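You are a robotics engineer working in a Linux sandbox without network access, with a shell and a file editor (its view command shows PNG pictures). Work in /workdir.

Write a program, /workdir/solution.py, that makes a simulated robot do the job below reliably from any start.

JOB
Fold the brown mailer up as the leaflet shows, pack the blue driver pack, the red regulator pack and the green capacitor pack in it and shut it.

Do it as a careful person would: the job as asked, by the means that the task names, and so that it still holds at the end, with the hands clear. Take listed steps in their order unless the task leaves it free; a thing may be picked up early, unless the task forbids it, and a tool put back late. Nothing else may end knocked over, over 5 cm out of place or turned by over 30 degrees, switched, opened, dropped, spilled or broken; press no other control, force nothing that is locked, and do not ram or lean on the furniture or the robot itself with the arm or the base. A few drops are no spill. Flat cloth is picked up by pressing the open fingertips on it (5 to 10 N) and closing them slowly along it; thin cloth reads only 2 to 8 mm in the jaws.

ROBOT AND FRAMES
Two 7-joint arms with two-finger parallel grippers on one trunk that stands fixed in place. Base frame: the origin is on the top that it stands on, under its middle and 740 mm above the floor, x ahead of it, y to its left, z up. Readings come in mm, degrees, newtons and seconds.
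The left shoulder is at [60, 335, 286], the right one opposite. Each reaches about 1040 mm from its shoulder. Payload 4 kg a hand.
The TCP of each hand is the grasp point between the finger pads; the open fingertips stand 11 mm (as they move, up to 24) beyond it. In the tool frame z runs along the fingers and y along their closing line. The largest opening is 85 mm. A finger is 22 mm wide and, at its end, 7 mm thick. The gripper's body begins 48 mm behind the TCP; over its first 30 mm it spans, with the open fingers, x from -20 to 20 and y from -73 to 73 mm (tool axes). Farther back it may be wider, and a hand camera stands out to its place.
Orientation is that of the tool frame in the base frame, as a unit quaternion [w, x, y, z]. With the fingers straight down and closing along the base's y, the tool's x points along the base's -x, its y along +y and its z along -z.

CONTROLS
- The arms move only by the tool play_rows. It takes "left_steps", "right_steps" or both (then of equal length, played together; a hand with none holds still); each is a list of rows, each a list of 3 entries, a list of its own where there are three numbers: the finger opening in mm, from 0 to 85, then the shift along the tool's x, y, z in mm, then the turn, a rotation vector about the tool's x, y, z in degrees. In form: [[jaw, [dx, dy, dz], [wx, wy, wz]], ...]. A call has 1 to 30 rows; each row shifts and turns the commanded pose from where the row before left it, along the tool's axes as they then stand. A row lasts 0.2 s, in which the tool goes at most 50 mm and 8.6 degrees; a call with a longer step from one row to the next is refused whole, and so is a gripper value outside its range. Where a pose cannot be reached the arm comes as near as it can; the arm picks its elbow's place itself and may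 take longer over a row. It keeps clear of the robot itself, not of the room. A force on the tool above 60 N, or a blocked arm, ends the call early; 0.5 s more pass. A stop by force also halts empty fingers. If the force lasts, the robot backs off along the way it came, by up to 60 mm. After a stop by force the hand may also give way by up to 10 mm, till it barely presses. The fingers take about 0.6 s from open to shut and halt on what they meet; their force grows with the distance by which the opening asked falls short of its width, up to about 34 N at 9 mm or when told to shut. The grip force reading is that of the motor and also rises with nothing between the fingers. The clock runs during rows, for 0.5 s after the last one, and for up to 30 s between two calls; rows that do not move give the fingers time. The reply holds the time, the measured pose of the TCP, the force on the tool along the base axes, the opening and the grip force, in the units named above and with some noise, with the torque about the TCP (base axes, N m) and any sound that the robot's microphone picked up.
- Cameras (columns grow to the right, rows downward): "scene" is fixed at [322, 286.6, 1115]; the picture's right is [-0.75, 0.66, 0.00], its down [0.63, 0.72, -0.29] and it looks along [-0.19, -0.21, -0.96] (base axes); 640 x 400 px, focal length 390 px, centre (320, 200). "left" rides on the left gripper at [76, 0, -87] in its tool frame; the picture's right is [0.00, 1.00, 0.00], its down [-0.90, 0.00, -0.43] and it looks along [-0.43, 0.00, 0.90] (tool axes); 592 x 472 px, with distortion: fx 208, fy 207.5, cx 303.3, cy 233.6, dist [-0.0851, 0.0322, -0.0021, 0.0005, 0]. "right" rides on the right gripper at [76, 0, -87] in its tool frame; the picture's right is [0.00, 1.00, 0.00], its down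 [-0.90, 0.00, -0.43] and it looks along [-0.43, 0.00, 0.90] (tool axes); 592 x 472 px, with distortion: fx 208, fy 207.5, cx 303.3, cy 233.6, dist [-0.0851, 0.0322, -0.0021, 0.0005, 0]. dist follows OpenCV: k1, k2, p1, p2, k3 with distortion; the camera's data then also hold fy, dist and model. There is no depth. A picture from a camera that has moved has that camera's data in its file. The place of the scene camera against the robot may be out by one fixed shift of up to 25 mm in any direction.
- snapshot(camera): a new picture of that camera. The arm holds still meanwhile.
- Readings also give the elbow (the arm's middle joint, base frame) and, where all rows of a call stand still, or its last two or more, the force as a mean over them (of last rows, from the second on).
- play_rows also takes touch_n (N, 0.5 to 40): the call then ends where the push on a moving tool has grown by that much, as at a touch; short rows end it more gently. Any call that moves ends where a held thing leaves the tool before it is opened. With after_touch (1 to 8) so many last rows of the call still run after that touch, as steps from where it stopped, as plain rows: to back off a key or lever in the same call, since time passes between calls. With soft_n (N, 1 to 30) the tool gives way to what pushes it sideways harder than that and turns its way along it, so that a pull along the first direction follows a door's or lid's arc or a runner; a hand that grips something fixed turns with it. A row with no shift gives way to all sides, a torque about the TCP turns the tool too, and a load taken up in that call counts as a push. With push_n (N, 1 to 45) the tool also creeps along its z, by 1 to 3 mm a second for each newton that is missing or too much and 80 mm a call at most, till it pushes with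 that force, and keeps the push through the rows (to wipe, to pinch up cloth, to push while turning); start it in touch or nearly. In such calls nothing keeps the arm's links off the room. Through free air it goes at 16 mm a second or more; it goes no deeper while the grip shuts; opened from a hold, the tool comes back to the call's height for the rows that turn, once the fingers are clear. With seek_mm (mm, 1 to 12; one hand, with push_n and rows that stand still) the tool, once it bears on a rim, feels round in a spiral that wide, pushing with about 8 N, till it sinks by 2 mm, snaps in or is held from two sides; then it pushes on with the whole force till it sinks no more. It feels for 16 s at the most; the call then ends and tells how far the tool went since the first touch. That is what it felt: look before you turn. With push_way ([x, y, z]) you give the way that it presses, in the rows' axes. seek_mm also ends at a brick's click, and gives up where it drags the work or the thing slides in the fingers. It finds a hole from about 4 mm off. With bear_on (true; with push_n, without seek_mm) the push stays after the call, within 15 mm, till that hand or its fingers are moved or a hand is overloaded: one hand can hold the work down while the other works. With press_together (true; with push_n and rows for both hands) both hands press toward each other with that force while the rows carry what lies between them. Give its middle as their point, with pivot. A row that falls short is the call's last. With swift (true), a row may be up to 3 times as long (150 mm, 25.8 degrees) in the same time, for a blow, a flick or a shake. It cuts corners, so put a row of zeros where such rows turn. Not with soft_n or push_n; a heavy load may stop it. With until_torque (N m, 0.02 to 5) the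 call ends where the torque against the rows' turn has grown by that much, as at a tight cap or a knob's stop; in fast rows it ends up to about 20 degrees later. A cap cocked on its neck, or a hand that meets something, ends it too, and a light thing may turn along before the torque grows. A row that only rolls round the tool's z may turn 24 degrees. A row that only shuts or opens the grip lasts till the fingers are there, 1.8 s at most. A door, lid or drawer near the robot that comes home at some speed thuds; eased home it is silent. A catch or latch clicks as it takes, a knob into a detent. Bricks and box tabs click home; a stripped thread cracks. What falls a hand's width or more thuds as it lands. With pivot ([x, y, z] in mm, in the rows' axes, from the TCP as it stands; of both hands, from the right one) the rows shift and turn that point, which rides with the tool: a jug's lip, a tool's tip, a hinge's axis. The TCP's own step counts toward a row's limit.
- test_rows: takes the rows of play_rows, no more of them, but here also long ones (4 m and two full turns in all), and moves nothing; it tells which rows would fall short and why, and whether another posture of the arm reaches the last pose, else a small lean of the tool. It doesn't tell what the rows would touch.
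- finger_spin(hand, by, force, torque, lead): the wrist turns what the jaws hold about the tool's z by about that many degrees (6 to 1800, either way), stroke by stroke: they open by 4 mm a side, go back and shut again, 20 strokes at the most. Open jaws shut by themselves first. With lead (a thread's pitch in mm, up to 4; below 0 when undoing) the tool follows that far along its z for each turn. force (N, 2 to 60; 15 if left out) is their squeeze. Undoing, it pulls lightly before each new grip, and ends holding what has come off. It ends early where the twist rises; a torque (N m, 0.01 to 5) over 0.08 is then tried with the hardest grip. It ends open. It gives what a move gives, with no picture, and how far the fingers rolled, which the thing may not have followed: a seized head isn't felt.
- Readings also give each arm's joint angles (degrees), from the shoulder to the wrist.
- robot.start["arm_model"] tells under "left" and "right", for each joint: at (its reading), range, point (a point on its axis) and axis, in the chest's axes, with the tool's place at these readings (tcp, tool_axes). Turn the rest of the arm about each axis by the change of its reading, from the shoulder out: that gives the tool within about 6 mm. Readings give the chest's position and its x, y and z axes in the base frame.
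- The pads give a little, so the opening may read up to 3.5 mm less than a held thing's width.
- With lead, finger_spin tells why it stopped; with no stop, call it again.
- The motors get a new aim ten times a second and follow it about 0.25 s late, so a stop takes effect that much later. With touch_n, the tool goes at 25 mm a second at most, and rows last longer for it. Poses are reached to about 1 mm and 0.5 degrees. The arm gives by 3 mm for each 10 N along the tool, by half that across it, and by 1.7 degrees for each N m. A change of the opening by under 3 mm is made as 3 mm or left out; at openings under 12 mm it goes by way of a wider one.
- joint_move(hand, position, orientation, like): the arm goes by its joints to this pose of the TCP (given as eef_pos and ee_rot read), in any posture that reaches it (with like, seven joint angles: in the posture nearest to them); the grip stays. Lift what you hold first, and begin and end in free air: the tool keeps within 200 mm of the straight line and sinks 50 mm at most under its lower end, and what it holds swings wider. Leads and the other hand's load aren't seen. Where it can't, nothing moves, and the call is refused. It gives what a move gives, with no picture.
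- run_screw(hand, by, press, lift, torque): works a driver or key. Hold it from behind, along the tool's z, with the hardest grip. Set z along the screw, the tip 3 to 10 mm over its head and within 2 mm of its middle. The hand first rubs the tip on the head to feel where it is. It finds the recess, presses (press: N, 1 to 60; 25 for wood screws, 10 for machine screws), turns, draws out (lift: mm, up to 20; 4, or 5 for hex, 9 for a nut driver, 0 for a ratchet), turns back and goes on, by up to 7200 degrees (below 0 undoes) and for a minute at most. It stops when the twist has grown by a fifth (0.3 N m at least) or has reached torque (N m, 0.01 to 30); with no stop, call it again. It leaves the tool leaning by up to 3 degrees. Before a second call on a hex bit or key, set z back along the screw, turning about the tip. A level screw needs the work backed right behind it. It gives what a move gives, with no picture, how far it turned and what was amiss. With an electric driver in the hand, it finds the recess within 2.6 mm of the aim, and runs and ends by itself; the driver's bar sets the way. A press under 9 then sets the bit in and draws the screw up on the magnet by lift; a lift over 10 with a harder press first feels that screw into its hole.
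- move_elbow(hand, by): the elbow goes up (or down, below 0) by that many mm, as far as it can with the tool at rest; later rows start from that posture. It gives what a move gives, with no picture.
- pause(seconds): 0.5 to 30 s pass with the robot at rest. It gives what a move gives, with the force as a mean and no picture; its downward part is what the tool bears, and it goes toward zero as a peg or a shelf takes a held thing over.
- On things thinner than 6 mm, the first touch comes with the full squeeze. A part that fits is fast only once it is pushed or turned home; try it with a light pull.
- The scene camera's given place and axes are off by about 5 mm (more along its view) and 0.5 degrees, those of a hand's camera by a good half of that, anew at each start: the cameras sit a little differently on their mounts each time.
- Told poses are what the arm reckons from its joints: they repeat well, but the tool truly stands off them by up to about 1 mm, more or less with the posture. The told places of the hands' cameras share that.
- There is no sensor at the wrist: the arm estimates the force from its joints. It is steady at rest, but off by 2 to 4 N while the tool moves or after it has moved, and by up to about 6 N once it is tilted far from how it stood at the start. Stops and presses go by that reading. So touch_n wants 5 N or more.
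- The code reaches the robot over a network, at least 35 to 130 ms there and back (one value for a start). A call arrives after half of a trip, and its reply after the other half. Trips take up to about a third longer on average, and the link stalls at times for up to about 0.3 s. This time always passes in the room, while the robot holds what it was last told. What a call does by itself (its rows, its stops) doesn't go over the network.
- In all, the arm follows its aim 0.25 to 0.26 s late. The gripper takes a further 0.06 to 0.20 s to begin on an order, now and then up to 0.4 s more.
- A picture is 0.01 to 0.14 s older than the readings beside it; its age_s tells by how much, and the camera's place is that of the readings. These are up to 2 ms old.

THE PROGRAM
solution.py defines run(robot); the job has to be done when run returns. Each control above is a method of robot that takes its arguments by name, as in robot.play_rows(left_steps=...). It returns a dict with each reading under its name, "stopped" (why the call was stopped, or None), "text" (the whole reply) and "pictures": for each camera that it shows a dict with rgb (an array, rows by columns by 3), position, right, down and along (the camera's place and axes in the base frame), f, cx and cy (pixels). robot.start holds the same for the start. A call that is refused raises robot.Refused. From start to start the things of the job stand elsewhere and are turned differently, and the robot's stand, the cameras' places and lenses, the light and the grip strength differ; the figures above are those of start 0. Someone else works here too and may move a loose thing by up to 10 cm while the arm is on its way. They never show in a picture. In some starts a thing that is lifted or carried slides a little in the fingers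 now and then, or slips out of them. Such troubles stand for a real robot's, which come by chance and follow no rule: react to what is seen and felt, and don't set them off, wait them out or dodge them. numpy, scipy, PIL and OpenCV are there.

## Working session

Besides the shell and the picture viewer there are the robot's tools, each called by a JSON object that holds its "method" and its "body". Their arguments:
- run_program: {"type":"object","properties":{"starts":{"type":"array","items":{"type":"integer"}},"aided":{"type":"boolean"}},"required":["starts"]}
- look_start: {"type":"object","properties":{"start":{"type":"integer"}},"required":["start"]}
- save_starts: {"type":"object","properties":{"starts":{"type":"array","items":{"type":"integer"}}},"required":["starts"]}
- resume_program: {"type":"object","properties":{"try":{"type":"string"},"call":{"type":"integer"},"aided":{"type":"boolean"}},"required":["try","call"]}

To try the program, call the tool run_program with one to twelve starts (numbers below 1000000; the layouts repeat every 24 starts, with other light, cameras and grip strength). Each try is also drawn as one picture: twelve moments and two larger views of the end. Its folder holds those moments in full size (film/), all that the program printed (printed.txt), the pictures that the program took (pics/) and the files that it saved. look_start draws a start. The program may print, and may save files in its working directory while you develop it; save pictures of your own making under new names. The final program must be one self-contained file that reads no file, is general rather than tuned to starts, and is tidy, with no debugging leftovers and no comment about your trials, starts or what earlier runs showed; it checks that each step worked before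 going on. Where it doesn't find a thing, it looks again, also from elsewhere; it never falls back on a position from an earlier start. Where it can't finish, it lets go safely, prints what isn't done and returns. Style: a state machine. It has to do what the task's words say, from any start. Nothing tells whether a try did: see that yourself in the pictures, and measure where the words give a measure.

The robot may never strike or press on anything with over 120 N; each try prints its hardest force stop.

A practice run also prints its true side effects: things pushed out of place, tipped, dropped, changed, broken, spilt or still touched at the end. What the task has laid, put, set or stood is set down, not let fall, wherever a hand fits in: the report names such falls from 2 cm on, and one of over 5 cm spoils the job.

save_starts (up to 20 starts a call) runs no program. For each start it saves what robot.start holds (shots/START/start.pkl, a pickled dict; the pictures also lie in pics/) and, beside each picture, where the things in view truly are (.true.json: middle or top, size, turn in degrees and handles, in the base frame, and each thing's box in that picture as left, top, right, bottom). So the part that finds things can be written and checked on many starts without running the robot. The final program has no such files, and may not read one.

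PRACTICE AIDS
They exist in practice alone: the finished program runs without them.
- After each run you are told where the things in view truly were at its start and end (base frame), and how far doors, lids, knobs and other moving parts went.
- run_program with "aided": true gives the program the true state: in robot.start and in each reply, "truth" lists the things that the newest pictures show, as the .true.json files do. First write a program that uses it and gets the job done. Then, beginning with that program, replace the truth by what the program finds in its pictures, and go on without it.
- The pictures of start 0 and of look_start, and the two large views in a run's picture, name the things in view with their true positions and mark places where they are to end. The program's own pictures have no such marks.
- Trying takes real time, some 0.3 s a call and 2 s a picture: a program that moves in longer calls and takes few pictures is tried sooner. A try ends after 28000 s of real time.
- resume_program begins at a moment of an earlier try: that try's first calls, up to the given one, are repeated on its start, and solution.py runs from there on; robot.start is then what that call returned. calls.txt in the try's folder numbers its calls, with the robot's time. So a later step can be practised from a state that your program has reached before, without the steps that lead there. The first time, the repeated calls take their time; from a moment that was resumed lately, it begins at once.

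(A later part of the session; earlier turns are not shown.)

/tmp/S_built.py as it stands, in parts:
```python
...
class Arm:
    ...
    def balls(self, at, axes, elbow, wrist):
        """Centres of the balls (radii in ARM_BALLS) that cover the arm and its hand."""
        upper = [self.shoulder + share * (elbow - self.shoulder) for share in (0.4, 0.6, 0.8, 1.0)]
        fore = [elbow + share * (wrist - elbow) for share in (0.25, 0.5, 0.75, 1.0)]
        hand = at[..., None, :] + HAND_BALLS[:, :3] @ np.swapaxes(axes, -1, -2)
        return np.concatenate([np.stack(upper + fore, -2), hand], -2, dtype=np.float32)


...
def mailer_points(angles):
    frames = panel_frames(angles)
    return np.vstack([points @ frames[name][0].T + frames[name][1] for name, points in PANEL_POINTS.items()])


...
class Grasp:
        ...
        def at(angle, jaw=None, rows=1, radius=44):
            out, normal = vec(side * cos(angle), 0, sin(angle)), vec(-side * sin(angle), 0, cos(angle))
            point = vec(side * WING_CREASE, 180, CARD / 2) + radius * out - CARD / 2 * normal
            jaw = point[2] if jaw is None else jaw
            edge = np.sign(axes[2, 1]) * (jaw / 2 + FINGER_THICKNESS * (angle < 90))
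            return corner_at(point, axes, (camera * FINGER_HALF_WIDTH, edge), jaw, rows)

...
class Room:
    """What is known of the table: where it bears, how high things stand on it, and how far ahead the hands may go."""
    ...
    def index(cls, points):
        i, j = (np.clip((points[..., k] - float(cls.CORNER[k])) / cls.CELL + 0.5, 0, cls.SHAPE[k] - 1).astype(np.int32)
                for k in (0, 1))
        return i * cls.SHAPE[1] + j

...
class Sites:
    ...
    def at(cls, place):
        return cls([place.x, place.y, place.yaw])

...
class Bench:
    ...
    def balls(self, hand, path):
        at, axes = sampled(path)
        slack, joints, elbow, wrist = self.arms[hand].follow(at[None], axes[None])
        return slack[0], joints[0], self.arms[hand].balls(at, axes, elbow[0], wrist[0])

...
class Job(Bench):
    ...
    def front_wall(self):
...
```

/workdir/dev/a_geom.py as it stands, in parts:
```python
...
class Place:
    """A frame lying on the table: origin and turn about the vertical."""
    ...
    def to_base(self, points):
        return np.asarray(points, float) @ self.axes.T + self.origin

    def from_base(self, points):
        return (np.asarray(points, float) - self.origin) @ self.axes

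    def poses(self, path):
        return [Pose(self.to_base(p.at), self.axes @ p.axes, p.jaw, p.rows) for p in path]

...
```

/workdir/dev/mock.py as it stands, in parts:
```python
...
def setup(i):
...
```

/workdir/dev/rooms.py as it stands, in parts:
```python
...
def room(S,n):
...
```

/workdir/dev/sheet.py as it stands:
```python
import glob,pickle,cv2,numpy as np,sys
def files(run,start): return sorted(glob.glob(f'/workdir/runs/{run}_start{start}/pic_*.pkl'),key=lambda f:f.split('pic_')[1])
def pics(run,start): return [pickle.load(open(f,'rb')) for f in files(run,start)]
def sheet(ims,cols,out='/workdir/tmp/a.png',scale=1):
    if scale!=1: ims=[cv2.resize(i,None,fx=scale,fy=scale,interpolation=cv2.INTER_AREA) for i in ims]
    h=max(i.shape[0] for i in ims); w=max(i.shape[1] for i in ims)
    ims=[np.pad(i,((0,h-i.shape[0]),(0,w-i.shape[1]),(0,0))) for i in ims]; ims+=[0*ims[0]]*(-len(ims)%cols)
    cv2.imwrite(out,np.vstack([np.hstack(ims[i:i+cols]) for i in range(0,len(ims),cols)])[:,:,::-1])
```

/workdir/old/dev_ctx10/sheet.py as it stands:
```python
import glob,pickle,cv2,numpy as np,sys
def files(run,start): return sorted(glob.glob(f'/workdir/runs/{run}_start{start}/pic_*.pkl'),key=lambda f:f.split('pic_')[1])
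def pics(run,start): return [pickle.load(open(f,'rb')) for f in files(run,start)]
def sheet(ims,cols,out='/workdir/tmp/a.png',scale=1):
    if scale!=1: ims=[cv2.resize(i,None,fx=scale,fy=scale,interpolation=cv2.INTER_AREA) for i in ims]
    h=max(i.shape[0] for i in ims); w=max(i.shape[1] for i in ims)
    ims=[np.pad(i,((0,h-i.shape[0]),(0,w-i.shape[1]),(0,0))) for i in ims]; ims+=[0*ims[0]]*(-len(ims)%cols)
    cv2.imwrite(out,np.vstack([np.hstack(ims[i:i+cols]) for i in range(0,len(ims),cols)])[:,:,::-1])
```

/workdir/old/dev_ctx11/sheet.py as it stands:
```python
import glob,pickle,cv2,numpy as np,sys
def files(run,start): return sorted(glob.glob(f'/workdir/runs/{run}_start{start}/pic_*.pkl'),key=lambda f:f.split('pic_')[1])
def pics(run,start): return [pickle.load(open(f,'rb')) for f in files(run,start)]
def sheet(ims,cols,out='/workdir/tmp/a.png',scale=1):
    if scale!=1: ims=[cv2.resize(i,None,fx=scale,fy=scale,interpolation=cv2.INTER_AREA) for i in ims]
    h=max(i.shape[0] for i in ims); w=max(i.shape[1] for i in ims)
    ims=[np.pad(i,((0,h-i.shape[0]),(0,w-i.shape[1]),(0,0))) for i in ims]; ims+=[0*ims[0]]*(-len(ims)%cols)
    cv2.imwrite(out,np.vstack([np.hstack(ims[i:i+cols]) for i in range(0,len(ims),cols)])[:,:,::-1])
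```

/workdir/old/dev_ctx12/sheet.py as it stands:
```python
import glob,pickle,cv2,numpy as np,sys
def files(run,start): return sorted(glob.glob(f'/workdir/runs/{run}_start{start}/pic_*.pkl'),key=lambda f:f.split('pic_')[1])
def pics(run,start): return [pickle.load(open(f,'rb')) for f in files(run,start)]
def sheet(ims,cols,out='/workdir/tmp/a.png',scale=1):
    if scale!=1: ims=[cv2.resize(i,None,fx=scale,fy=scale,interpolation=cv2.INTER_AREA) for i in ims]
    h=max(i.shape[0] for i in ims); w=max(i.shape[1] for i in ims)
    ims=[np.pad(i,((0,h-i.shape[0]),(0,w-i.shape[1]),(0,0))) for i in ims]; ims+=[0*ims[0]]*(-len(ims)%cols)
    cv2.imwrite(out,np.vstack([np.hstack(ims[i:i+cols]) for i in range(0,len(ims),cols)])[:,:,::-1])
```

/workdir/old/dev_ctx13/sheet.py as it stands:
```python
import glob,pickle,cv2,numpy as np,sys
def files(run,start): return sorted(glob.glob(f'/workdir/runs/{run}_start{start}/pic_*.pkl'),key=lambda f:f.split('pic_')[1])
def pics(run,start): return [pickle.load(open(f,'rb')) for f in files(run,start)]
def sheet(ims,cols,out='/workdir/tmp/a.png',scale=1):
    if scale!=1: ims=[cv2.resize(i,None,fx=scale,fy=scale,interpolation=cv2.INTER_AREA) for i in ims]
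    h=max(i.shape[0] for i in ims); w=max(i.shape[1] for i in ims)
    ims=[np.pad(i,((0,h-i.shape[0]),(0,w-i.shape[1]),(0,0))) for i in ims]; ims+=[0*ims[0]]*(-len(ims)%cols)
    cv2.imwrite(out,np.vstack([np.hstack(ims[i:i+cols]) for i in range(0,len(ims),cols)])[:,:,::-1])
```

{"method": "run_program", "body": {"starts": [273,270,271,255,265,264,259,258]}}

```text
start 273: the program ran to its end; ended at 965 s after 383 calls; force stops 0; side effects: none; picture: runs/076_start273/film.png
truly, at the start (base frame, mm): brown mailer middle [163.0, -75.0, 2.0], turned 55.0 degrees; blue driver pack middle [269.0, -309.0, 11.0], turned -85.0 degrees; brown mailer inside top [160.0, -72.0, 3.0], turned 55.0 degrees; red regulator pack middle [214.0, 319.0, 11.0], turned -162.0 degrees; green capacitor pack middle [188.0, -354.0, 11.0], turned -173.0 degrees; brown mailer right front ear middle [308.0, -29.0, 2.0], turned to -0.0 degrees (shut 90.0, open 0.0); brown mailer right inner wall middle [282.0, 93.0, 2.0], turned to 0.0 degrees (shut 90.0, open 0.0); brown mailer right wall top middle [261.0, 63.0, 2.0], turned to 0.0 degrees (shut 90.0, open 0.0); brown mailer right outer wall middle [240.0, 33.0, 2.0], turned to -0.0 degrees (shut 90.0, open 0.0); brown mailer front wall middle [238.0, -128.0, 2.0], turned to 0.0 degrees (shut 90.0, open 0.0)
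truly, at the end (base frame, mm): brown mailer right wall top middle [334.0, 54.0, 69.0], turned to 86.6 degrees (shut 90.0, open 0.0); brown mailer left wall top middle [369.0, -133.0, 69.0], turned to 86.5 degrees (shut 90.0, open 0.0); brown mailer lid middle [351.0, -40.0, 66.0], turned to 91.1 degrees (shut 90.0, open 0.0); brown mailer right lid wing middle [335.0, 45.0, 41.0], turned to 91.3 degrees (shut 90.0, open 0.0); brown mailer left lid wing middle [366.0, -125.0, 41.0], turned to 90.2 degrees (shut 90.0, open 0.0); brown mailer right inner wall middle [335.0, 50.0, 36.0], turned to 92.8 degrees (shut 90.0, open 0.0); brown mailer right outer wall middle [333.0, 57.0, 35.0], turned to 89.6 degrees (shut 90.0, open 0.0); brown mailer left inner wall middle [368.0, -129.0, 36.0], turned to 92.9 degrees (shut 90.0, open 0.0); brown mailer left outer wall middle [369.0, -136.0, 35.0], turned to 89.6 degrees (shut 90.0, open 0.0); brown mailer back wall middle [294.0, -50.0, 35.0], turned to 91.1 degrees (shut 90.0, open 0.0); brown mailer front wall middle [410.0, -29.0, 35.0], turned to 89.3 degrees (shut 90.0, open 0.0); brown mailer tuck flap middle [407.0, -29.0, 34.0], turned to 88.5 degrees (shut 90.0, open 0.0)
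truly, parts that move: brown mailer right front ear turns from 90 (shut) to 0 (open) degrees: -0 at the start, -57.3 to 154.4 on the way, 89.5 at the end; brown mailer right inner wall turns from 90 (shut) to 0 (open) degrees: 0 at the start, 0 to 99.4 on the way, 92.8 at the end; brown mailer right wall top turns from 90 (shut) to 0 (open) degrees: 0 at the start, 0 to 99.6 on the way, 86.6 at the end; brown mailer right outer wall turns from 90 (shut) to 0 (open) degrees: -0 at the start, -0.1 to 90.4 on the way, 89.6 at the end; brown mailer front wall turns from 90 (shut) to 0 (open) degrees: 0 at the start, 0 to 154.7 on the way, 89.3 at the end; brown mailer back wall turns from 90 (shut) to 0 (open) degrees: -0 at the start, -0 to 131.7 on the way, 91.1 at the end; brown mailer right back ear turns from 90 (shut) to 0 (open) degrees: 0 at the start, 0 to 148.1 on the way, 89.5 at the end; brown mailer lid turns from 90 (shut) to 0 (open) degrees: -0 at the start, -39.2 to 91.3 on the way, 91.1 at the end
The mailer is folded, packed and shut.

start 270: the program ran to its end; ended at 964 s after 406 calls; force stops 0; side effects: none; picture: runs/076_start270/film.png
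truly, at the start (base frame, mm): brown mailer middle [214.0, -44.0, 2.0], turned 60.0 degrees; blue driver pack middle [262.0, -316.0, 11.0], turned -36.0 degrees; brown mailer inside top [210.0, -42.0, 3.0], turned 60.0 degrees; red regulator pack middle [159.0, 314.0, 11.0], turned 70.0 degrees; green capacitor pack middle [211.0, -464.0, 11.0], turned 47.0 degrees; brown mailer right front ear middle [354.0, 14.0, 2.0], turned to -0.0 degrees (shut 90.0, open 0.0); brown mailer front wall middle [293.0, -91.0, 2.0], turned to 0.0 degrees (shut 90.0, open 0.0); brown mailer right outer wall middle [281.0, 70.0, 2.0], turned to -0.0 degrees (shut 90.0, open 0.0); brown mailer right wall top middle [299.0, 101.0, 2.0], turned to 0.0 degrees (shut 90.0, open 0.0); brown mailer right inner wall middle [318.0, 133.0, 2.0], turned to 0.0 degrees (shut 90.0, open 0.0); brown mailer left front ear middle [231.0, -195.0, 2.0], turned to -0.0 degrees (shut 90.0, open 0.0); brown mailer right back ear middle [197.0, 107.0, 2.0], turned to 0.0 degrees (shut 90.0, open 0.0); brown mailer back wall middle [134.0, 3.0, 2.0], turned to -0.0 degrees (shut 90.0, open 0.0); brown mailer left outer wall middle [147.0, -158.0, 2.0], turned to -0.0 degrees (shut 90.0, open 0.0); brown mailer left wall top middle [128.0, -190.0, 2.0], turned to 0.0 degrees (shut 90.0, open 0.0); brown mailer left back ear middle [73.0, -102.0, 2.0], turned to 0.0 degrees (shut 90.0, open 0.0)
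truly, at the end (base frame, mm): brown mailer right wall top middle [331.0, 74.0, 69.0], turned to 85.6 degrees (shut 90.0, open 0.0); brown mailer left wall top middle [354.0, -115.0, 69.0], turned to 86.2 degrees (shut 90.0, open 0.0); brown mailer lid middle [342.0, -21.0, 66.0], turned to 91.1 degrees (shut 90.0, open 0.0); brown mailer right lid wing middle [331.0, 65.0, 41.0], turned to 90.0 degrees (shut 90.0, open 0.0); brown mailer left lid wing middle [352.0, -107.0, 41.0], turned to 90.5 degrees (shut 90.0, open 0.0); brown mailer right inner wall middle [332.0, 70.0, 36.0], turned to 93.7 degrees (shut 90.0, open 0.0); brown mailer right outer wall middle [331.0, 77.0, 35.0], turned to 89.6 degrees (shut 90.0, open 0.0); brown mailer left inner wall middle [354.0, -112.0, 36.0], turned to 93.2 degrees (shut 90.0, open 0.0); brown mailer left outer wall middle [354.0, -119.0, 35.0], turned to 89.6 degrees (shut 90.0, open 0.0); brown mailer back wall middle [285.0, -28.0, 35.0], turned to 91.1 degrees (shut 90.0, open 0.0); brown mailer front wall middle [402.0, -14.0, 35.0], turned to 89.3 degrees (shut 90.0, open 0.0); brown mailer tuck flap middle [399.0, -14.0, 34.0], turned to 88.5 degrees (shut 90.0, open 0.0)
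truly, parts that move: brown mailer right front ear turns from 90 (shut) to 0 (open) degrees: -0 at the start, -58.5 to 153.9 on the way, 89.5 at the end; brown mailer front wall turns from 90 (shut) to 0 (open) degrees: 0 at the start, 0 to 155.1 on the way, 89.3 at the end; brown mailer right outer wall turns from 90 (shut) to 0 (open) degrees: -0 at the start, -0.1 to 90.4 on the way, 89.6 at the end; brown mailer right wall top turns from 90 (shut) to 0 (open) degrees: 0 at the start, 0 to 99.3 on the way, 85.6 at the end; brown mailer right inner wall turns from 90 (shut) to 0 (open) degrees: 0 at the start, 0 to 98.8 on the way, 93.7 at the end; brown mailer left front ear turns from 90 (shut) to 0 (open) degrees: -0 at the start, -58.5 to 155.4 on the way, 89.5 at the end; brown mailer right back ear turns from 90 (shut) to 0 (open) degrees: 0 at the start, 0 to 150.2 on the way, 89.5 at the end; brown mailer back wall turns from 90 (shut) to 0 (open) degrees: -0 at the start, -0 to 131 on the way, 91.1 at the end
The mailer is folded, packed and shut.

start 271: the program ran to its end; ended at 921 s after 389 calls; force stops 0; side effects: none; picture: runs/076_start271/film.png
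truly, at the start (base frame, mm): brown mailer middle [212.0, -130.0, 2.0], turned 59.0 degrees; blue driver pack middle [230.0, -384.0, 11.0], turned -45.0 degrees; brown mailer inside top [208.0, -128.0, 3.0], turned 59.0 degrees; red regulator pack middle [166.0, 235.0, 11.0], turned -24.0 degrees; green capacitor pack middle [183.0, -492.0, 11.0], turned -156.0 degrees; brown mailer right front ear middle [352.0, -73.0, 2.0], turned to -0.0 degrees (shut 90.0, open 0.0); brown mailer right outer wall middle [279.0, -17.0, 2.0], turned to -0.0 degrees (shut 90.0, open 0.0); brown mailer right wall top middle [298.0, 15.0, 2.0], turned to 0.0 degrees (shut 90.0, open 0.0); brown mailer right inner wall middle [317.0, 46.0, 2.0], turned to 0.0 degrees (shut 90.0, open 0.0); brown mailer front wall middle [291.0, -177.0, 2.0], turned to 0.0 degrees (shut 90.0, open 0.0); brown mailer right back ear middle [196.0, 21.0, 2.0], turned to 0.0 degrees (shut 90.0, open 0.0); brown mailer back wall middle [132.0, -83.0, 2.0], turned to -0.0 degrees (shut 90.0, open 0.0); brown mailer left front ear middle [228.0, -281.0, 2.0], turned to -0.0 degrees (shut 90.0, open 0.0); brown mailer right lid wing middle [111.0, 60.0, 2.0], turned to 0.0 degrees (shut 90.0, open 0.0); brown mailer left outer wall middle [144.0, -243.0, 2.0], turned to -0.0 degrees (shut 90.0, open 0.0); brown mailer lid middle [54.0, -36.0, 2.0], turned to -0.0 degrees (shut 90.0, open 0.0)
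truly, at the end (base frame, mm): brown mailer right wall top middle [325.0, 54.0, 69.0], turned to 85.4 degrees (shut 90.0, open 0.0); brown mailer left wall top middle [345.0, -136.0, 69.0], turned to 90.6 degrees (shut 90.0, open 0.0); brown mailer lid middle [335.0, -41.0, 66.0], turned to 91.1 degrees (shut 90.0, open 0.0); brown mailer right lid wing middle [325.0, 45.0, 41.0], turned to 90.0 degrees (shut 90.0, open 0.0); brown mailer left lid wing middle [344.0, -127.0, 41.0], turned to 90.3 degrees (shut 90.0, open 0.0); brown mailer right inner wall middle [325.0, 50.0, 36.0], turned to 94.0 degrees (shut 90.0, open 0.0); brown mailer right outer wall middle [325.0, 57.0, 35.0], turned to 89.6 degrees (shut 90.0, open 0.0); brown mailer left outer wall middle [346.0, -139.0, 35.0], turned to 89.6 degrees (shut 90.0, open 0.0); brown mailer left inner wall middle [345.0, -132.0, 35.0], turned to 88.8 degrees (shut 90.0, open 0.0); brown mailer back wall middle [277.0, -47.0, 35.0], turned to 91.1 degrees (shut 90.0, open 0.0); brown mailer front wall middle [394.0, -35.0, 35.0], turned to 89.3 degrees (shut 90.0, open 0.0); brown mailer tuck flap middle [391.0, -35.0, 34.0], turned to 88.5 degrees (shut 90.0, open 0.0)
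truly, parts that move: brown mailer right front ear turns from 90 (shut) to 0 (open) degrees: -0 at the start, -59.5 to 152.9 on the way, 89.5 at the end; brown mailer right outer wall turns from 90 (shut) to 0 (open) degrees: -0 at the start, -0 to 90.4 on the way, 89.6 at the end; brown mailer right wall top turns from 90 (shut) to 0 (open) degrees: 0 at the start, 0 to 99.6 on the way, 85.4 at the end; brown mailer right inner wall turns from 90 (shut) to 0 (open) degrees: 0 at the start, 0 to 97.2 on the way, 94 at the end; brown mailer front wall turns from 90 (shut) to 0 (open) degrees: 0 at the start, 0 to 155.4 on the way, 89.3 at the end; brown mailer right back ear turns from 90 (shut) to 0 (open) degrees: 0 at the start, 0 to 146.7 on the way, 89.5 at the end; brown mailer back wall turns from 90 (shut) to 0 (open) degrees: -0 at the start, -0 to 132 on the way, 91.1 at the end; brown mailer left front ear turns from 90 (shut) to 0 (open) degrees: -0 at the start, -59.5 to 155.1 on the way, 89.5 at the end
The mailer is folded, packed and shut.

start 255: the program ran to its end; ended at 933 s after 390 calls; force stops 0; side effects: none; picture: runs/076_start255/film.png
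truly, at the start (base frame, mm): brown mailer middle [326.0, -115.0, 2.0], turned 73.0 degrees; blue driver pack middle [369.0, -366.0, 11.0], turned -146.0 degrees; brown mailer inside top [322.0, -114.0, 3.0], turned 73.0 degrees; red regulator pack middle [290.0, 200.0, 11.0], turned 14.0 degrees; green capacitor pack middle [230.0, -424.0, 11.0], turned 29.0 degrees; brown mailer right front ear middle [448.0, -25.0, 2.0], turned to -0.0 degrees (shut 90.0, open 0.0); brown mailer right wall top middle [375.0, 47.0, 2.0], turned to 0.0 degrees (shut 90.0, open 0.0); brown mailer right inner wall middle [385.0, 82.0, 2.0], turned to 0.0 degrees (shut 90.0, open 0.0); brown mailer right outer wall middle [364.0, 12.0, 2.0], turned to -0.0 degrees (shut 90.0, open 0.0); brown mailer front wall middle [414.0, -141.0, 2.0], turned to 0.0 degrees (shut 90.0, open 0.0); brown mailer left front ear middle [378.0, -257.0, 2.0], turned to -0.0 degrees (shut 90.0, open 0.0); brown mailer left inner wall middle [267.0, -311.0, 2.0], turned to 0.0 degrees (shut 90.0, open 0.0); brown mailer right back ear middle [274.0, 28.0, 2.0], turned to 0.0 degrees (shut 90.0, open 0.0); brown mailer left wall top middle [277.0, -276.0, 2.0], turned to 0.0 degrees (shut 90.0, open 0.0)
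truly, at the end (base frame, mm): brown mailer left wall top middle [367.0, -139.0, 69.0], turned to 87.1 degrees (shut 90.0, open 0.0); brown mailer right wall top middle [422.0, 44.0, 69.0], turned to 86.6 degrees (shut 90.0, open 0.0); brown mailer lid middle [394.0, -47.0, 66.0], turned to 91.2 degrees (shut 90.0, open 0.0); brown mailer left lid wing middle [368.0, -131.0, 41.0], turned to 89.2 degrees (shut 90.0, open 0.0); brown mailer left outer wall middle [366.0, -142.0, 35.0], turned to 89.6 degrees (shut 90.0, open 0.0); brown mailer left inner wall middle [368.0, -135.0, 36.0], turned to 92.3 degrees (shut 90.0, open 0.0); brown mailer right lid wing middle [418.0, 36.0, 41.0], turned to 89.8 degrees (shut 90.0, open 0.0); brown mailer right inner wall middle [421.0, 40.0, 36.0], turned to 92.8 degrees (shut 90.0, open 0.0); brown mailer right outer wall middle [423.0, 47.0, 35.0], turned to 89.6 degrees (shut 90.0, open 0.0); brown mailer back wall middle [338.0, -31.0, 35.0], turned to 91.1 degrees (shut 90.0, open 0.0); brown mailer front wall middle [451.0, -65.0, 35.0], turned to 89.3 degrees (shut 90.0, open 0.0); brown mailer tuck flap middle [448.0, -64.0, 34.0], turned to 88.5 degrees (shut 90.0, open 0.0)
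truly, parts that move: brown mailer right front ear turns from 90 (shut) to 0 (open) degrees: -0 at the start, -51.5 to 156.3 on the way, 89.5 at the end; brown mailer right wall top turns from 90 (shut) to 0 (open) degrees: 0 at the start, 0 to 99.6 on the way, 86.6 at the end; brown mailer right inner wall turns from 90 (shut) to 0 (open) degrees: 0 at the start, 0 to 99.2 on the way, 92.8 at the end; brown mailer right outer wall turns from 90 (shut) to 0 (open) degrees: -0 at the start, -0 to 90.3 on the way, 89.6 at the end; brown mailer front wall turns from 90 (shut) to 0 (open) degrees: 0 at the start, 0 to 153 on the way, 89.3 at the end; brown mailer left front ear turns from 90 (shut) to 0 (open) degrees: -0 at the start, -51.5 to 153.3 on the way, 89.5 at the end; brown mailer left inner wall turns from 90 (shut) to 0 (open) degrees: 0 at the start, 0 to 98.9 on the way, 92.3 at the end; brown mailer right back ear turns from 90 (shut) to 0 (open) degrees: 0 at the start, 0 to 146.6 on the way, 89.5 at the end
The mailer is folded, packed and shut.

start 265: the program ran to its end; ended at 1184 s after 476 calls; force stops 0; side effects: none; picture: runs/076_start265/film.png
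truly, at the start (base frame, mm): brown mailer middle [133.0, -49.0, 2.0], turned -87.0 degrees; blue driver pack middle [270.0, 323.0, 11.0], turned -20.0 degrees; brown mailer inside top [137.0, -49.0, 3.0], turned -87.0 degrees; red regulator pack middle [333.0, -305.0, 11.0], turned -164.0 degrees; green capacitor pack middle [239.0, 219.0, 11.0], turned -104.0 degrees; leaflet middle [475.0, 315.0, 133.0], turned -79.0 degrees; brown mailer right lid wing middle [322.0, -152.0, 2.0], turned to 0.0 degrees (shut 90.0, open 0.0); brown mailer left lid wing middle [311.0, 72.0, 2.0], turned to 0.0 degrees (shut 90.0, open 0.0); brown mailer tuck flap middle [404.0, -36.0, 2.0], turned to -0.0 degrees (shut 90.0, open 0.0); brown mailer lid middle [317.0, -40.0, 2.0], turned to -0.0 degrees (shut 90.0, open 0.0); brown mailer left back ear middle [218.0, 77.0, 2.0], turned to 0.0 degrees (shut 90.0, open 0.0); brown mailer right back ear middle [230.0, -166.0, 2.0], turned to 0.0 degrees (shut 90.0, open 0.0); brown mailer back wall middle [226.0, -44.0, 2.0], turned to -0.0 degrees (shut 90.0, open 0.0); brown mailer left inner wall middle [123.0, 156.0, 2.0], turned to 0.0 degrees (shut 90.0, open 0.0); brown mailer left wall top middle [125.0, 120.0, 2.0], turned to 0.0 degrees (shut 90.0, open 0.0); brown mailer left outer wall middle [127.0, 83.0, 2.0], turned to -0.0 degrees (shut 90.0, open 0.0)
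truly, at the end (base frame, mm): brown mailer left wall top middle [462.0, -84.0, 69.0], turned to 87.8 degrees (shut 90.0, open 0.0); brown mailer lid middle [368.0, -70.0, 66.0], turned to 91.1 degrees (shut 90.0, open 0.0); brown mailer back wall middle [359.0, -128.0, 35.0], turned to 91.1 degrees (shut 90.0, open 0.0); brown mailer front wall middle [377.0, -11.0, 35.0], turned to 89.3 degrees (shut 90.0, open 0.0); brown mailer tuck flap middle [376.0, -14.0, 34.0], turned to 88.5 degrees (shut 90.0, open 0.0); brown mailer right wall top middle [274.0, -56.0, 69.0], turned to 81.2 degrees (shut 90.0, open 0.0); brown mailer left lid wing middle [454.0, -84.0, 41.0], turned to 90.1 degrees (shut 90.0, open 0.0); brown mailer left inner wall middle [458.0, -84.0, 36.0], turned to 91.6 degrees (shut 90.0, open 0.0); leaflet middle [473.0, 324.0, 133.0], turned -81.0 degrees; brown mailer left outer wall middle [465.0, -85.0, 35.0], turned to 89.6 degrees (shut 90.0, open 0.0); brown mailer right lid wing middle [281.0, -58.0, 41.0], turned to 89.1 degrees (shut 90.0, open 0.0); brown mailer right inner wall middle [278.0, -56.0, 37.0], turned to 98.1 degrees (shut 90.0, open 0.0); brown mailer right outer wall middle [271.0, -55.0, 35.0], turned to 89.6 degrees (shut 90.0, open 0.0)
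truly, parts that move: brown mailer right lid wing turns from 90 (shut) to 0 (open) degrees: 0 at the start, 0 to 151.3 on the way, 89.1 at the end; brown mailer left lid wing turns from 90 (shut) to 0 (open) degrees: 0 at the start, 0 to 153.4 on the way, 90.1 at the end; brown mailer tuck flap turns from 90 (shut) to 0 (open) degrees: -0 at the start, -0 to 124.7 on the way, 88.5 at the end; brown mailer lid turns from 90 (shut) to 0 (open) degrees: -0 at the start, -41.7 to 91.5 on the way, 91.1 at the end; brown mailer left back ear turns from 90 (shut) to 0 (open) degrees: 0 at the start, 0 to 150 on the way, 89.5 at the end; brown mailer right back ear turns from 90 (shut) to 0 (open) degrees: 0 at the start, 0 to 148.4 on the way, 89.5 at the end; brown mailer back wall turns from 90 (shut) to 0 (open) degrees: -0 at the start, -0.3 to 132 on the way, 91.1 at the end; brown mailer left inner wall turns from 90 (shut) to 0 (open) degrees: 0 at the start, -0.3 to 98.8 on the way, 91.6 at the end
The mailer is folded, packed and shut.

start 264: the program ran to its end; ended at 1246 s after 513 calls; force stops 1, the hardest at 60 N; side effects: none; picture: runs/076_start264/film.png
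truly, at the start (base frame, mm): brown mailer middle [181.0, 98.0, 2.0], turned 71.0 degrees; blue driver pack middle [194.0, -206.0, 11.0], turned -6.0 degrees; brown mailer inside top [177.0, 100.0, 3.0], turned 71.0 degrees; red regulator pack middle [234.0, 477.0, 11.0], turned 129.0 degrees; green capacitor pack middle [15.0, -207.0, 11.0], turned -74.0 degrees; brown mailer front wall middle [268.0, 68.0, 2.0], turned to 0.0 degrees (shut 90.0, open 0.0); brown mailer left front ear middle [227.0, -46.0, 2.0], turned to -0.0 degrees (shut 90.0, open 0.0); brown mailer right front ear middle [307.0, 182.0, 2.0], turned to -0.0 degrees (shut 90.0, open 0.0); brown mailer left outer wall middle [137.0, -26.0, 2.0], turned to -0.0 degrees (shut 90.0, open 0.0); brown mailer right outer wall middle [225.0, 223.0, 2.0], turned to -0.0 degrees (shut 90.0, open 0.0); brown mailer left wall top middle [125.0, -61.0, 2.0], turned to 0.0 degrees (shut 90.0, open 0.0); brown mailer right wall top middle [237.0, 258.0, 2.0], turned to 0.0 degrees (shut 90.0, open 0.0); brown mailer left inner wall middle [113.0, -95.0, 2.0], turned to 0.0 degrees (shut 90.0, open 0.0); brown mailer back wall middle [94.0, 129.0, 2.0], turned to -0.0 degrees (shut 90.0, open 0.0); brown mailer right inner wall middle [249.0, 292.0, 2.0], turned to 0.0 degrees (shut 90.0, open 0.0); brown mailer left back ear middle [55.0, 14.0, 2.0], turned to 0.0 degrees (shut 90.0, open 0.0)
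truly, at the end (base frame, mm): brown mailer right wall top middle [242.0, -110.0, 69.0], turned to 82.3 degrees (shut 90.0, open 0.0); brown mailer back wall middle [192.0, -10.0, 35.0], turned to 91.0 degrees (shut 90.0, open 0.0); brown mailer right lid wing middle [236.0, -105.0, 41.0], turned to 90.8 degrees (shut 90.0, open 0.0); brown mailer lid middle [162.0, -59.0, 66.0], turned to 91.2 degrees (shut 90.0, open 0.0); brown mailer left wall top middle [81.0, -9.0, 69.0], turned to 89.1 degrees (shut 90.0, open 0.0); brown mailer right inner wall middle [239.0, -108.0, 36.0], turned to 97.0 degrees (shut 90.0, open 0.0); brown mailer right outer wall middle [245.0, -112.0, 35.0], turned to 89.6 degrees (shut 90.0, open 0.0); brown mailer front wall middle [130.0, -110.0, 35.0], turned to 89.3 degrees (shut 90.0, open 0.0); brown mailer tuck flap middle [132.0, -108.0, 34.0], turned to 88.5 degrees (shut 90.0, open 0.0); brown mailer left inner wall middle [84.0, -11.0, 36.0], turned to 90.3 degrees (shut 90.0, open 0.0); brown mailer left outer wall middle [78.0, -8.0, 35.0], turned to 89.6 degrees (shut 90.0, open 0.0)
truly, parts that move: brown mailer front wall turns from 90 (shut) to 0 (open) degrees: 0 at the start, 0 to 153.9 on the way, 89.3 at the end; brown mailer left front ear turns from 90 (shut) to 0 (open) degrees: -0 at the start, -54.6 to 154 on the way, 89.5 at the end; brown mailer right front ear turns from 90 (shut) to 0 (open) degrees: -0 at the start, -54.6 to 154.3 on the way, 89.5 at the end; brown mailer left outer wall turns from 90 (shut) to 0 (open) degrees: -0 at the start, -0 to 90.3 on the way, 89.6 at the end; brown mailer right outer wall turns from 90 (shut) to 0 (open) degrees: -0 at the start, -0 to 90.4 on the way, 89.6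 at the end; brown mailer left wall top turns from 90 (shut) to 0 (open) degrees: 0 at the start, 0 to 99.2 on the way, 89.1 at the end; brown mailer right wall top turns from 90 (shut) to 0 (open) degrees: 0 at the start, 0 to 99.6 on the way, 82.3 at the end; brown mailer left inner wall turns from 90 (shut) to 0 (open) degrees: 0 at the start, 0 to 98.1 on the way, 90.3 at the end
Trouble with finding the things: the blue pack is not to be seen
Trouble with clearing the work place: the joints of the right arm do not allow the move
Trouble with the front wall: stopped in row 14 (left hand): the force on the tool passed its limit at 60 N (the readings are from after the stop); the commanded pose is now the measured one
The mailer is folded, packed and shut.

start 259: the program ran to its end; ended at 908 s after 386 calls; force stops 0; side effects: none; picture: runs/076_start259/film.png
truly, at the start (base frame, mm): brown mailer middle [199.0, 78.0, 2.0], turned 63.0 degrees; blue driver pack middle [333.0, -302.0, 11.0], turned -167.0 degrees; brown mailer inside top [195.0, 80.0, 3.0], turned 63.0 degrees; red regulator pack middle [243.0, 395.0, 11.0], turned 67.0 degrees; green capacitor pack middle [238.0, -211.0, 11.0], turned 79.0 degrees; brown mailer right front ear middle [334.0, 146.0, 2.0], turned to -0.0 degrees (shut 90.0, open 0.0); brown mailer right inner wall middle [290.0, 262.0, 2.0], turned to 0.0 degrees (shut 90.0, open 0.0); brown mailer right wall top middle [274.0, 229.0, 2.0], turned to 0.0 degrees (shut 90.0, open 0.0); brown mailer left front ear middle [226.0, -71.0, 2.0], turned to -0.0 degrees (shut 90.0, open 0.0); brown mailer front wall middle [281.0, 37.0, 2.0], turned to 0.0 degrees (shut 90.0, open 0.0); brown mailer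 right outer wall middle [258.0, 196.0, 2.0], turned to -0.0 degrees (shut 90.0, open 0.0); brown mailer left outer wall middle [140.0, -40.0, 2.0], turned to -0.0 degrees (shut 90.0, open 0.0); brown mailer right back ear middle [171.0, 227.0, 2.0], turned to 0.0 degrees (shut 90.0, open 0.0); brown mailer left wall top middle [123.0, -73.0, 2.0], turned to 0.0 degrees (shut 90.0, open 0.0); brown mailer left inner wall middle [107.0, -105.0, 2.0], turned to 0.0 degrees (shut 90.0, open 0.0)
truly, at the end (base frame, mm): brown mailer left wall top middle [348.0, -25.0, 69.0], turned to 85.6 degrees (shut 90.0, open 0.0); brown mailer right wall top middle [362.0, 165.0, 69.0], turned to 90.9 degrees (shut 90.0, open 0.0); brown mailer lid middle [355.0, 70.0, 66.0], turned to 91.1 degrees (shut 90.0, open 0.0); brown mailer left lid wing middle [347.0, -17.0, 41.0], turned to 90.1 degrees (shut 90.0, open 0.0); brown mailer right lid wing middle [360.0, 157.0, 41.0], turned to 89.1 degrees (shut 90.0, open 0.0); brown mailer left inner wall middle [348.0, -22.0, 36.0], turned to 93.8 degrees (shut 90.0, open 0.0); brown mailer left outer wall middle [347.0, -29.0, 35.0], turned to 89.6 degrees (shut 90.0, open 0.0); brown mailer right outer wall middle [362.0, 168.0, 35.0], turned to 89.6 degrees (shut 90.0, open 0.0); brown mailer right inner wall middle [362.0, 161.0, 35.0], turned to 88.5 degrees (shut 90.0, open 0.0); brown mailer back wall middle [297.0, 74.0, 35.0], turned to 91.1 degrees (shut 90.0, open 0.0); brown mailer tuck flap middle [411.0, 65.0, 34.0], turned to 88.5 degrees (shut 90.0, open 0.0); brown mailer front wall middle [414.0, 65.0, 35.0], turned to 89.2 degrees (shut 90.0, open 0.0)
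truly, parts that move: brown mailer right front ear turns from 90 (shut) to 0 (open) degrees: -0 at the start, -48.4 to 156.4 on the way, 89.5 at the end; brown mailer right inner wall turns from 90 (shut) to 0 (open) degrees: 0 at the start, 0 to 98.8 on the way, 88.5 at the end; brown mailer right wall top turns from 90 (shut) to 0 (open) degrees: 0 at the start, 0 to 99.6 on the way, 90.9 at the end; brown mailer left front ear turns from 90 (shut) to 0 (open) degrees: -0 at the start, -48.4 to 153.1 on the way, 89.5 at the end; brown mailer front wall turns from 90 (shut) to 0 (open) degrees: 0 at the start, 0 to 152.2 on the way, 89.2 at the end; brown mailer right outer wall turns from 90 (shut) to 0 (open) degrees: -0 at the start, -0 to 90.3 on the way, 89.6 at the end; brown mailer left outer wall turns from 90 (shut) to 0 (open) degrees: -0 at the start, -0 to 90.4 on the way, 89.6 at the end; brown mailer right back ear turns from 90 (shut) to 0 (open) degrees: 0 at the start, 0 to 146.9 on the way, 89.5 at the end
The mailer is folded, packed and shut.

start 258: the program ran to its end; ended at 894 s after 386 calls; force stops 0; side effects: none; picture: runs/076_start258/film.png
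truly, at the start (base frame, mm): brown mailer middle [230.0, 90.0, 2.0], turned 103.0 degrees; blue driver pack middle [236.0, -225.0, 11.0], turned -169.0 degrees; brown mailer inside top [226.0, 89.0, 3.0], turned 103.0 degrees; red regulator pack middle [191.0, 391.0, 11.0], turned -125.0 degrees; green capacitor pack middle [379.0, -121.0, 11.0], turned 168.0 degrees; brown mailer left front ear middle [347.0, -7.0, 2.0], turned to -0.0 degrees (shut 90.0, open 0.0); brown mailer left wall top middle [270.0, -74.0, 2.0], turned to 0.0 degrees (shut 90.0, open 0.0); brown mailer left inner wall middle [278.0, -109.0, 2.0], turned to 0.0 degrees (shut 90.0, open 0.0); brown mailer left outer wall middle [261.0, -38.0, 2.0], turned to -0.0 degrees (shut 90.0, open 0.0); brown mailer right front ear middle [291.0, 229.0, 2.0], turned to -0.0 degrees (shut 90.0, open 0.0); brown mailer front wall middle [320.0, 111.0, 2.0], turned to 0.0 degrees (shut 90.0, open 0.0); brown mailer left back ear middle [170.0, -49.0, 2.0], turned to 0.0 degrees (shut 90.0, open 0.0); brown mailer back wall middle [140.0, 68.0, 2.0], turned to -0.0 degrees (shut 90.0, open 0.0); brown mailer right outer wall middle [200.0, 218.0, 2.0], turned to -0.0 degrees (shut 90.0, open 0.0); brown mailer right wall top middle [191.0, 254.0, 2.0], turned to 0.0 degrees (shut 90.0, open 0.0); brown mailer right inner wall middle [183.0, 290.0, 2.0], turned to 0.0 degrees (shut 90.0, open 0.0)
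truly, at the end (base frame, mm): brown mailer right wall top middle [362.0, 194.0, 68.0], turned to 91.1 degrees (shut 90.0, open 0.0); brown mailer right lid wing middle [363.0, 185.0, 41.0], turned to 90.6 degrees (shut 90.0, open 0.0); brown mailer right outer wall middle [360.0, 197.0, 35.0], turned to 89.6 degrees (shut 90.0, open 0.0); brown mailer right inner wall middle [363.0, 190.0, 35.0], turned to 88.2 degrees (shut 90.0, open 0.0); brown mailer left wall top middle [428.0, 15.0, 69.0], turned to 83.6 degrees (shut 90.0, open 0.0); brown mailer back wall middle [340.0, 84.0, 35.0], turned to 90.8 degrees (shut 90.0, open 0.0); brown mailer lid middle [394.0, 104.0, 66.0], turned to 91.4 degrees (shut 90.0, open 0.0); brown mailer left lid wing middle [424.0, 22.0, 41.0], turned to 89.6 degrees (shut 90.0, open 0.0); brown mailer left inner wall middle [427.0, 19.0, 36.0], turned to 95.8 degrees (shut 90.0, open 0.0); brown mailer left outer wall middle [429.0, 12.0, 35.0], turned to 89.6 degrees (shut 90.0, open 0.0); brown mailer tuck flap middle [447.0, 124.0, 34.0], turned to 88.1 degrees (shut 90.0, open 0.0); brown mailer front wall middle [450.0, 125.0, 35.0], turned to 89.3 degrees (shut 90.0, open 0.0)
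truly, parts that move: brown mailer left front ear turns from 90 (shut) to 0 (open) degrees: -0 at the start, -56.4 to 154.8 on the way, 89.5 at the end; brown mailer left wall top turns from 90 (shut) to 0 (open) degrees: 0 at the start, 0 to 99.6 on the way, 83.6 at the end; brown mailer left inner wall turns from 90 (shut) to 0 (open) degrees: 0 at the start, 0 to 98.7 on the way, 95.8 at the end; brown mailer left outer wall turns from 90 (shut) to 0 (open) degrees: -0 at the start, -0 to 90.3 on the way, 89.6 at the end; brown mailer right front ear turns from 90 (shut) to 0 (open) degrees: -0 at the start, -56.4 to 157.9 on the way, 89.5 at the end; brown mailer front wall turns from 90 (shut) to 0 (open) degrees: 0 at the start, 0 to 154.4 on the way, 89.3 at the end; brown mailer left back ear turns from 90 (shut) to 0 (open) degrees: 0 at the start, 0 to 150.6 on the way, 89.5 at the end; brown mailer back wall turns from 90 (shut) to 0 (open) degrees: -0 at the start, -0 to 132.1 on the way, 90.8 at the end
The mailer is folded, packed and shut.
```

```bash
cd /workdir; ls runs/076_start264 | head; grep -n "" runs/076_start264/calls.txt | sed -n 60,150p | cut -c1-170; cat tmp/v.py
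```

```text
calls.txt
film
film.png
pics
printed.txt
solution.py
60:60 85.7 s joint_move
61:61 87.8 s joint_move
62:62 87.8 s snapshot
63:63 89.9 s play_rows
64:64 90.0 s snapshot
65:65 92.1 s play_rows
66:66 92.1 s snapshot
67:67 94.2 s play_rows
68:68 94.3 s snapshot
69:69 105.2 s joint_move
70:70 105.3 s test_rows
71:71 106.8 s joint_move
72:72 106.8 s test_rows
73:73 114.8 s joint_move
74:74 114.9 s test_rows
75:75 122.5 s joint_move
76:76 129.4 s joint_move
77:77 129.4 s snapshot
78:78 129.5 s snapshot
79:79 135.9 s joint_move
80:80 139.4 s joint_move
81:81 139.5 s snapshot
82:82 139.6 s snapshot
83:83 142.1 s joint_move
84:84 145.4 s joint_move
85:85 145.4 s test_rows
86:86 147.0 s play_rows
87:87 148.7 s play_rows
88:88 148.8 s snapshot
89:89 150.3 s play_rows
90:90 152.7 s play_rows
91:91 154.2 s play_rows
92:92 154.3 s snapshot
93:93 156.3 s play_rows
94:94 157.7 s play_rows
95:95 159.3 s play_rows
96:96 170.7 s joint_move
97:97 170.8 s test_rows
98:98 172.3 s play_rows
99:99 173.1 s play_rows
100:100 178.1 s play_rows
101:101 181.0 s play_rows
102:102 182.6 s play_rows
103:103 192.3 s joint_move
104:104 192.4 s test_rows
105:105 193.9 s play_rows
106:106 194.0 s snapshot
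107:107 195.8 s play_rows
108:108 199.2 s play_rows
109:109 201.7 s play_rows
110:110 206.2 s joint_move
111:111 209.2 s joint_move
112:112 211.0 s play_rows
113:113 211.1 s snapshot
114:114 211.1 s snapshot
115:115 213.3 s joint_move
116:116 216.1 s joint_move
117:117 216.2 s test_rows
118:118 216.2 s snapshot
119:119 218.2 s play_rows
120:120 221.5 s play_rows
121:121 230.4 s joint_move
122:122 230.4 s test_rows
123:123 230.5 s snapshot
124:124 231.7 s play_rows
125:125 233.7 s play_rows
126:126 240.2 s play_rows
127:127 246.8 s play_rows
128:128 253.3 s play_rows
129:129 255.9 s play_rows
130:130 257.9 s play_rows
131:131 261.0 s joint_move
132:132 263.5 s play_rows
133:133 266.1 s joint_move
134:134 270.0 s joint_move
135:135 271.8 s play_rows
136:136 271.8 s snapshot
137:137 273.8 s play_rows
138:138 273.9 s snapshot
139:139 279.1 s joint_move
140:140 282.6 s joint_move
141:141 282.7 s test_rows
142:142 282.7 s snapshot
143:143 284.5 s play_rows
144:144 288.4 s play_rows
145:145 290.9 s play_rows
146:146 293.4 s play_rows
147:147 294.2 s play_rows
148:148 302.8 s joint_move
149:149 302.9 s test_rows
150:150 302.9 s snapshot
import sys,pickle,glob; sys.path.insert(0,'/workdir/dev')
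from sheet import *
import cv2
run=sys.argv[1]; ims=[]
for t in sys.argv[2:]:
    if t.startswith('f'): ims.append(cv2.resize(cv2.imread(glob.glob(f'runs/{run}/film/{t[1:]}*')[0])[:,:,::-1],(592,472))); continue
    p=pickle.load(open(sorted(glob.glob(f'runs/{run}/pic_{t}*'))[0],'rb')); ims.append(p['pic']['rgb'])
sheet(ims,3 if len(ims)!=4 else 2,scale=0.8)
```

View /workdir/runs/076_start265/film.png

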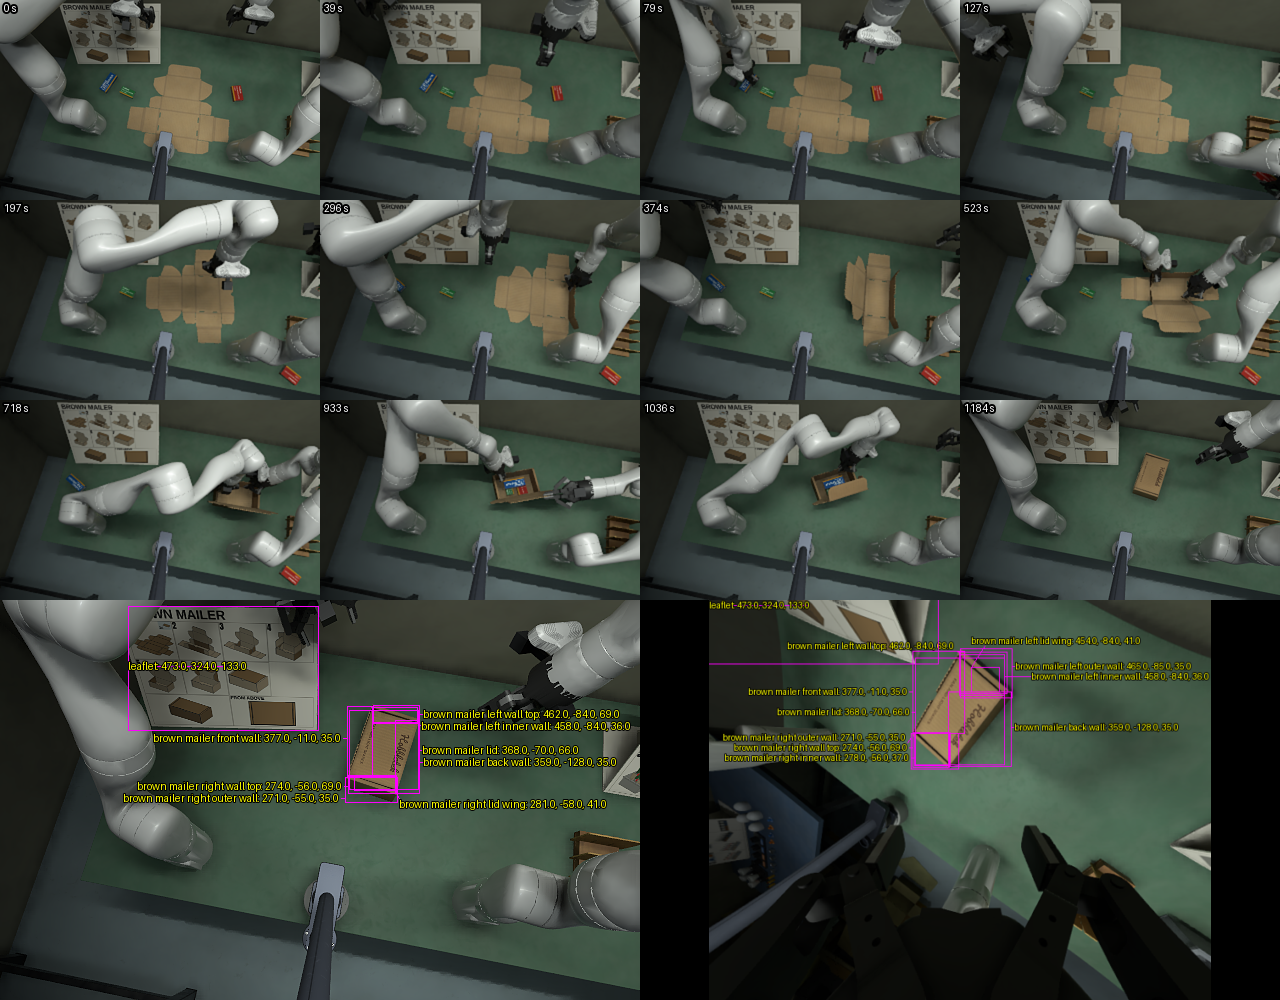

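```bash
cd /workdir && ls runs/076_start265/film runs/076_start265/pics | head -30; ls runs/076_start265/pics | wc -l; python3 - <<'E'
import cv2,glob,numpy as np
fs=sorted(glob.glob('/workdir/runs/076_start265/film/*'))
ims=[cv2.imread(f) for f in fs]; print(ims[0].shape)
t=[cv2.resize(i[0:150,110:350],None,fx=1.3,fy=1.3) for i in ims[:12]]
cv2.imwrite('/workdir/tmp/a.png',np.vstack([np.hstack(t[k:k+4]) for k in (0,4,8)]))
g=[cv2.cvtColor(i,cv2.COLOR_BGR2GRAY) for i in ims]
T=g[0][85:135,235:330]
for f,i in zip(fs,g):
    r=cv2.matchTemplate(i[65:155,215:350],T,cv2.TM_CCOEFF_NORMED); _,m,_,l=cv2.minMaxLoc(r); print(f[-14:],round(m,2),l)
E
```

```text
runs/076_start265/film:
00_0s.png
01_39s.png
02_79s.png
03_127s.png
04_197s.png
05_296s.png
06_374s.png
07_523s.png
08_718s.png
09_933s.png
10_1036s.png
11_1184s.png

runs/076_start265/pics:
000_left.json
000_left.png
000_right.json
000_right.png
000_scene.json
000_scene.png
003_left.json
003_left.png
006_left.json
006_left.png
008_left.json
008_left.png
010_left.json
010_left.png
013_right.json
172
(400, 640, 3)
film/00_0s.png 1.0 (20, 20)
ilm/01_39s.png 0.85 (20, 20)
ilm/02_79s.png 0.86 (20, 20)
lm/03_127s.png 0.89 (20, 20)
lm/04_197s.png 0.24 (16, 22)
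lm/05_296s.png 0.81 (16, 21)
lm/06_374s.png 0.86 (16, 21)
lm/07_523s.png 0.77 (16, 21)
lm/08_718s.png 0.84 (16, 21)
lm/09_933s.png 0.56 (16, 21)
m/10_1036s.png 0.15 (0, 0)
m/11_1184s.png 0.9 (16, 21)
```

```bash
cd /workdir && sed -n 58,100p runs/076_start265/calls.txt | tr '\n' ';'; echo; cat > tmp/l1.py <<'E'
import sys; sys.path.insert(0,'/workdir/dev')
import mock, numpy as np
S=mock.S
def leaf(p):
    q=S.Place(475,315,-79).from_base(p); d=np.abs(q[...,:2])-(210,96.5)
    return np.where((d<0).all(-1),d.max(-1),np.linalg.norm(np.maximum(d,0),axis=-1))
for seed in (1,25,49,73):
    m,j=mock.setup(seed)
    def drag(grip,places,j=j):
        pts=S.mailer_points(j.angles); P=[j.place]+places
        print(seed,'card',[ '%.0f'%leaf(p.to_base(pts)).min() for p in P][:16])
        print('   map',[ '%.0f'%j.room.clear.take(S.Room.index(p.to_base(pts))).min() for p in P][:16])
        print('   yaw',[ '%.0f,%.0f,%.0f'%(p.x,p.y,p.yaw) for p in P][:16:3], {h:np.round(p[-1].at[:2]) for h,p in grip.items()})
        for h,path in grip.items():
            o=[]
            for p in P:
                _,_,b=j.balls(h,p.poses([path[-1],path[-1]])); b=b[0]
                q=S.Place(475,315,-79).from_base(b); top=265*(1-np.abs(q[:,1])/96.5)
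                ys=np.linspace(-96.5,96.5,40); surf=np.array([(x,y,265*(1-abs(y)/96.5)) for x in np.linspace(-210,210,43) for y in ys])
                o.append('%.0f'%(np.linalg.norm(q[:,None]-surf,axis=2).min(1)-S.ARM_BALLS).min())
            print('   ',h,o[:16])
        raise StopIteration
    j.drag=drag
    try: j.front_wall()
    except StopIteration: pass
E
dev/py tmp/l1.py
```

```text
58 110.6 s play_rows;59 113.0 s play_rows;60 114.5 s play_rows;61 114.6 s snapshot;62 116.5 s play_rows;63 118.0 s play_rows;64 119.8 s play_rows;65 125.3 s joint_move;66 125.4 s test_rows;67 127.0 s play_rows;68 127.8 s play_rows;69 133.0 s play_rows;70 136.0 s play_rows;71 137.8 s play_rows;72 150.1 s joint_move;73 150.2 s test_rows;74 151.8 s play_rows;75 151.9 s snapshot;76 153.8 s play_rows;77 157.4 s play_rows;78 163.8 s joint_move;79 163.9 s test_rows;80 165.6 s play_rows;81 165.7 s snapshot;82 167.6 s play_rows;83 171.2 s play_rows;84 175.8 s play_rows;85 179.1 s play_rows;86 181.5 s play_rows;87 184.1 s play_rows;88 186.7 s joint_move;89 196.7 s joint_move;90 196.8 s test_rows;91 198.6 s play_rows;92 198.8 s snapshot;93 200.8 s play_rows;94 204.3 s play_rows;95 214.7 s joint_move;96 214.8 s test_rows;97 216.7 s play_rows;98 216.8 s snapshot;99 218.1 s play_rows;100 220.1 s play_rows;Traceback (most recent call last):
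  File "/workdir/tmp/l1.py", line 24, in <module>
    try: j.front_wall()
         ~~~~~~~~~~~~^^
  File "/tmp/S_built.py", line 2106, in front_wall
    way, worker = self.prepare(front_wall_ways(self.angles, floor), [{"front": a} for a in (20, 90, 150)])
                  ~~~~~~~~~~~~^^^^^^^^^^^^^^^^^^^^^^^^^^^^^^^^^^^^^^^^^^^^^^^^^^^^^^^^^^^^^^^^^^^^^^^^^^^^
  File "/tmp/S_built.py", line 1827, in prepare
    plan = self.plan(ways, shapes)
  File "/workdir/dev/mock.py", line 62, in plan
    s.out+=' %s:%s%d'%(s.state[:2],p.worker[0],ways.index(p.way))+('*%d(%.0f,%.0f,%.0f)'%(len(p.drags),q.x,q.y,S.wrap(q.yaw)) if p.drags else '')
                       ^^^^^^^
AttributeError: 'MockJob' object has no attribute 'state'
```

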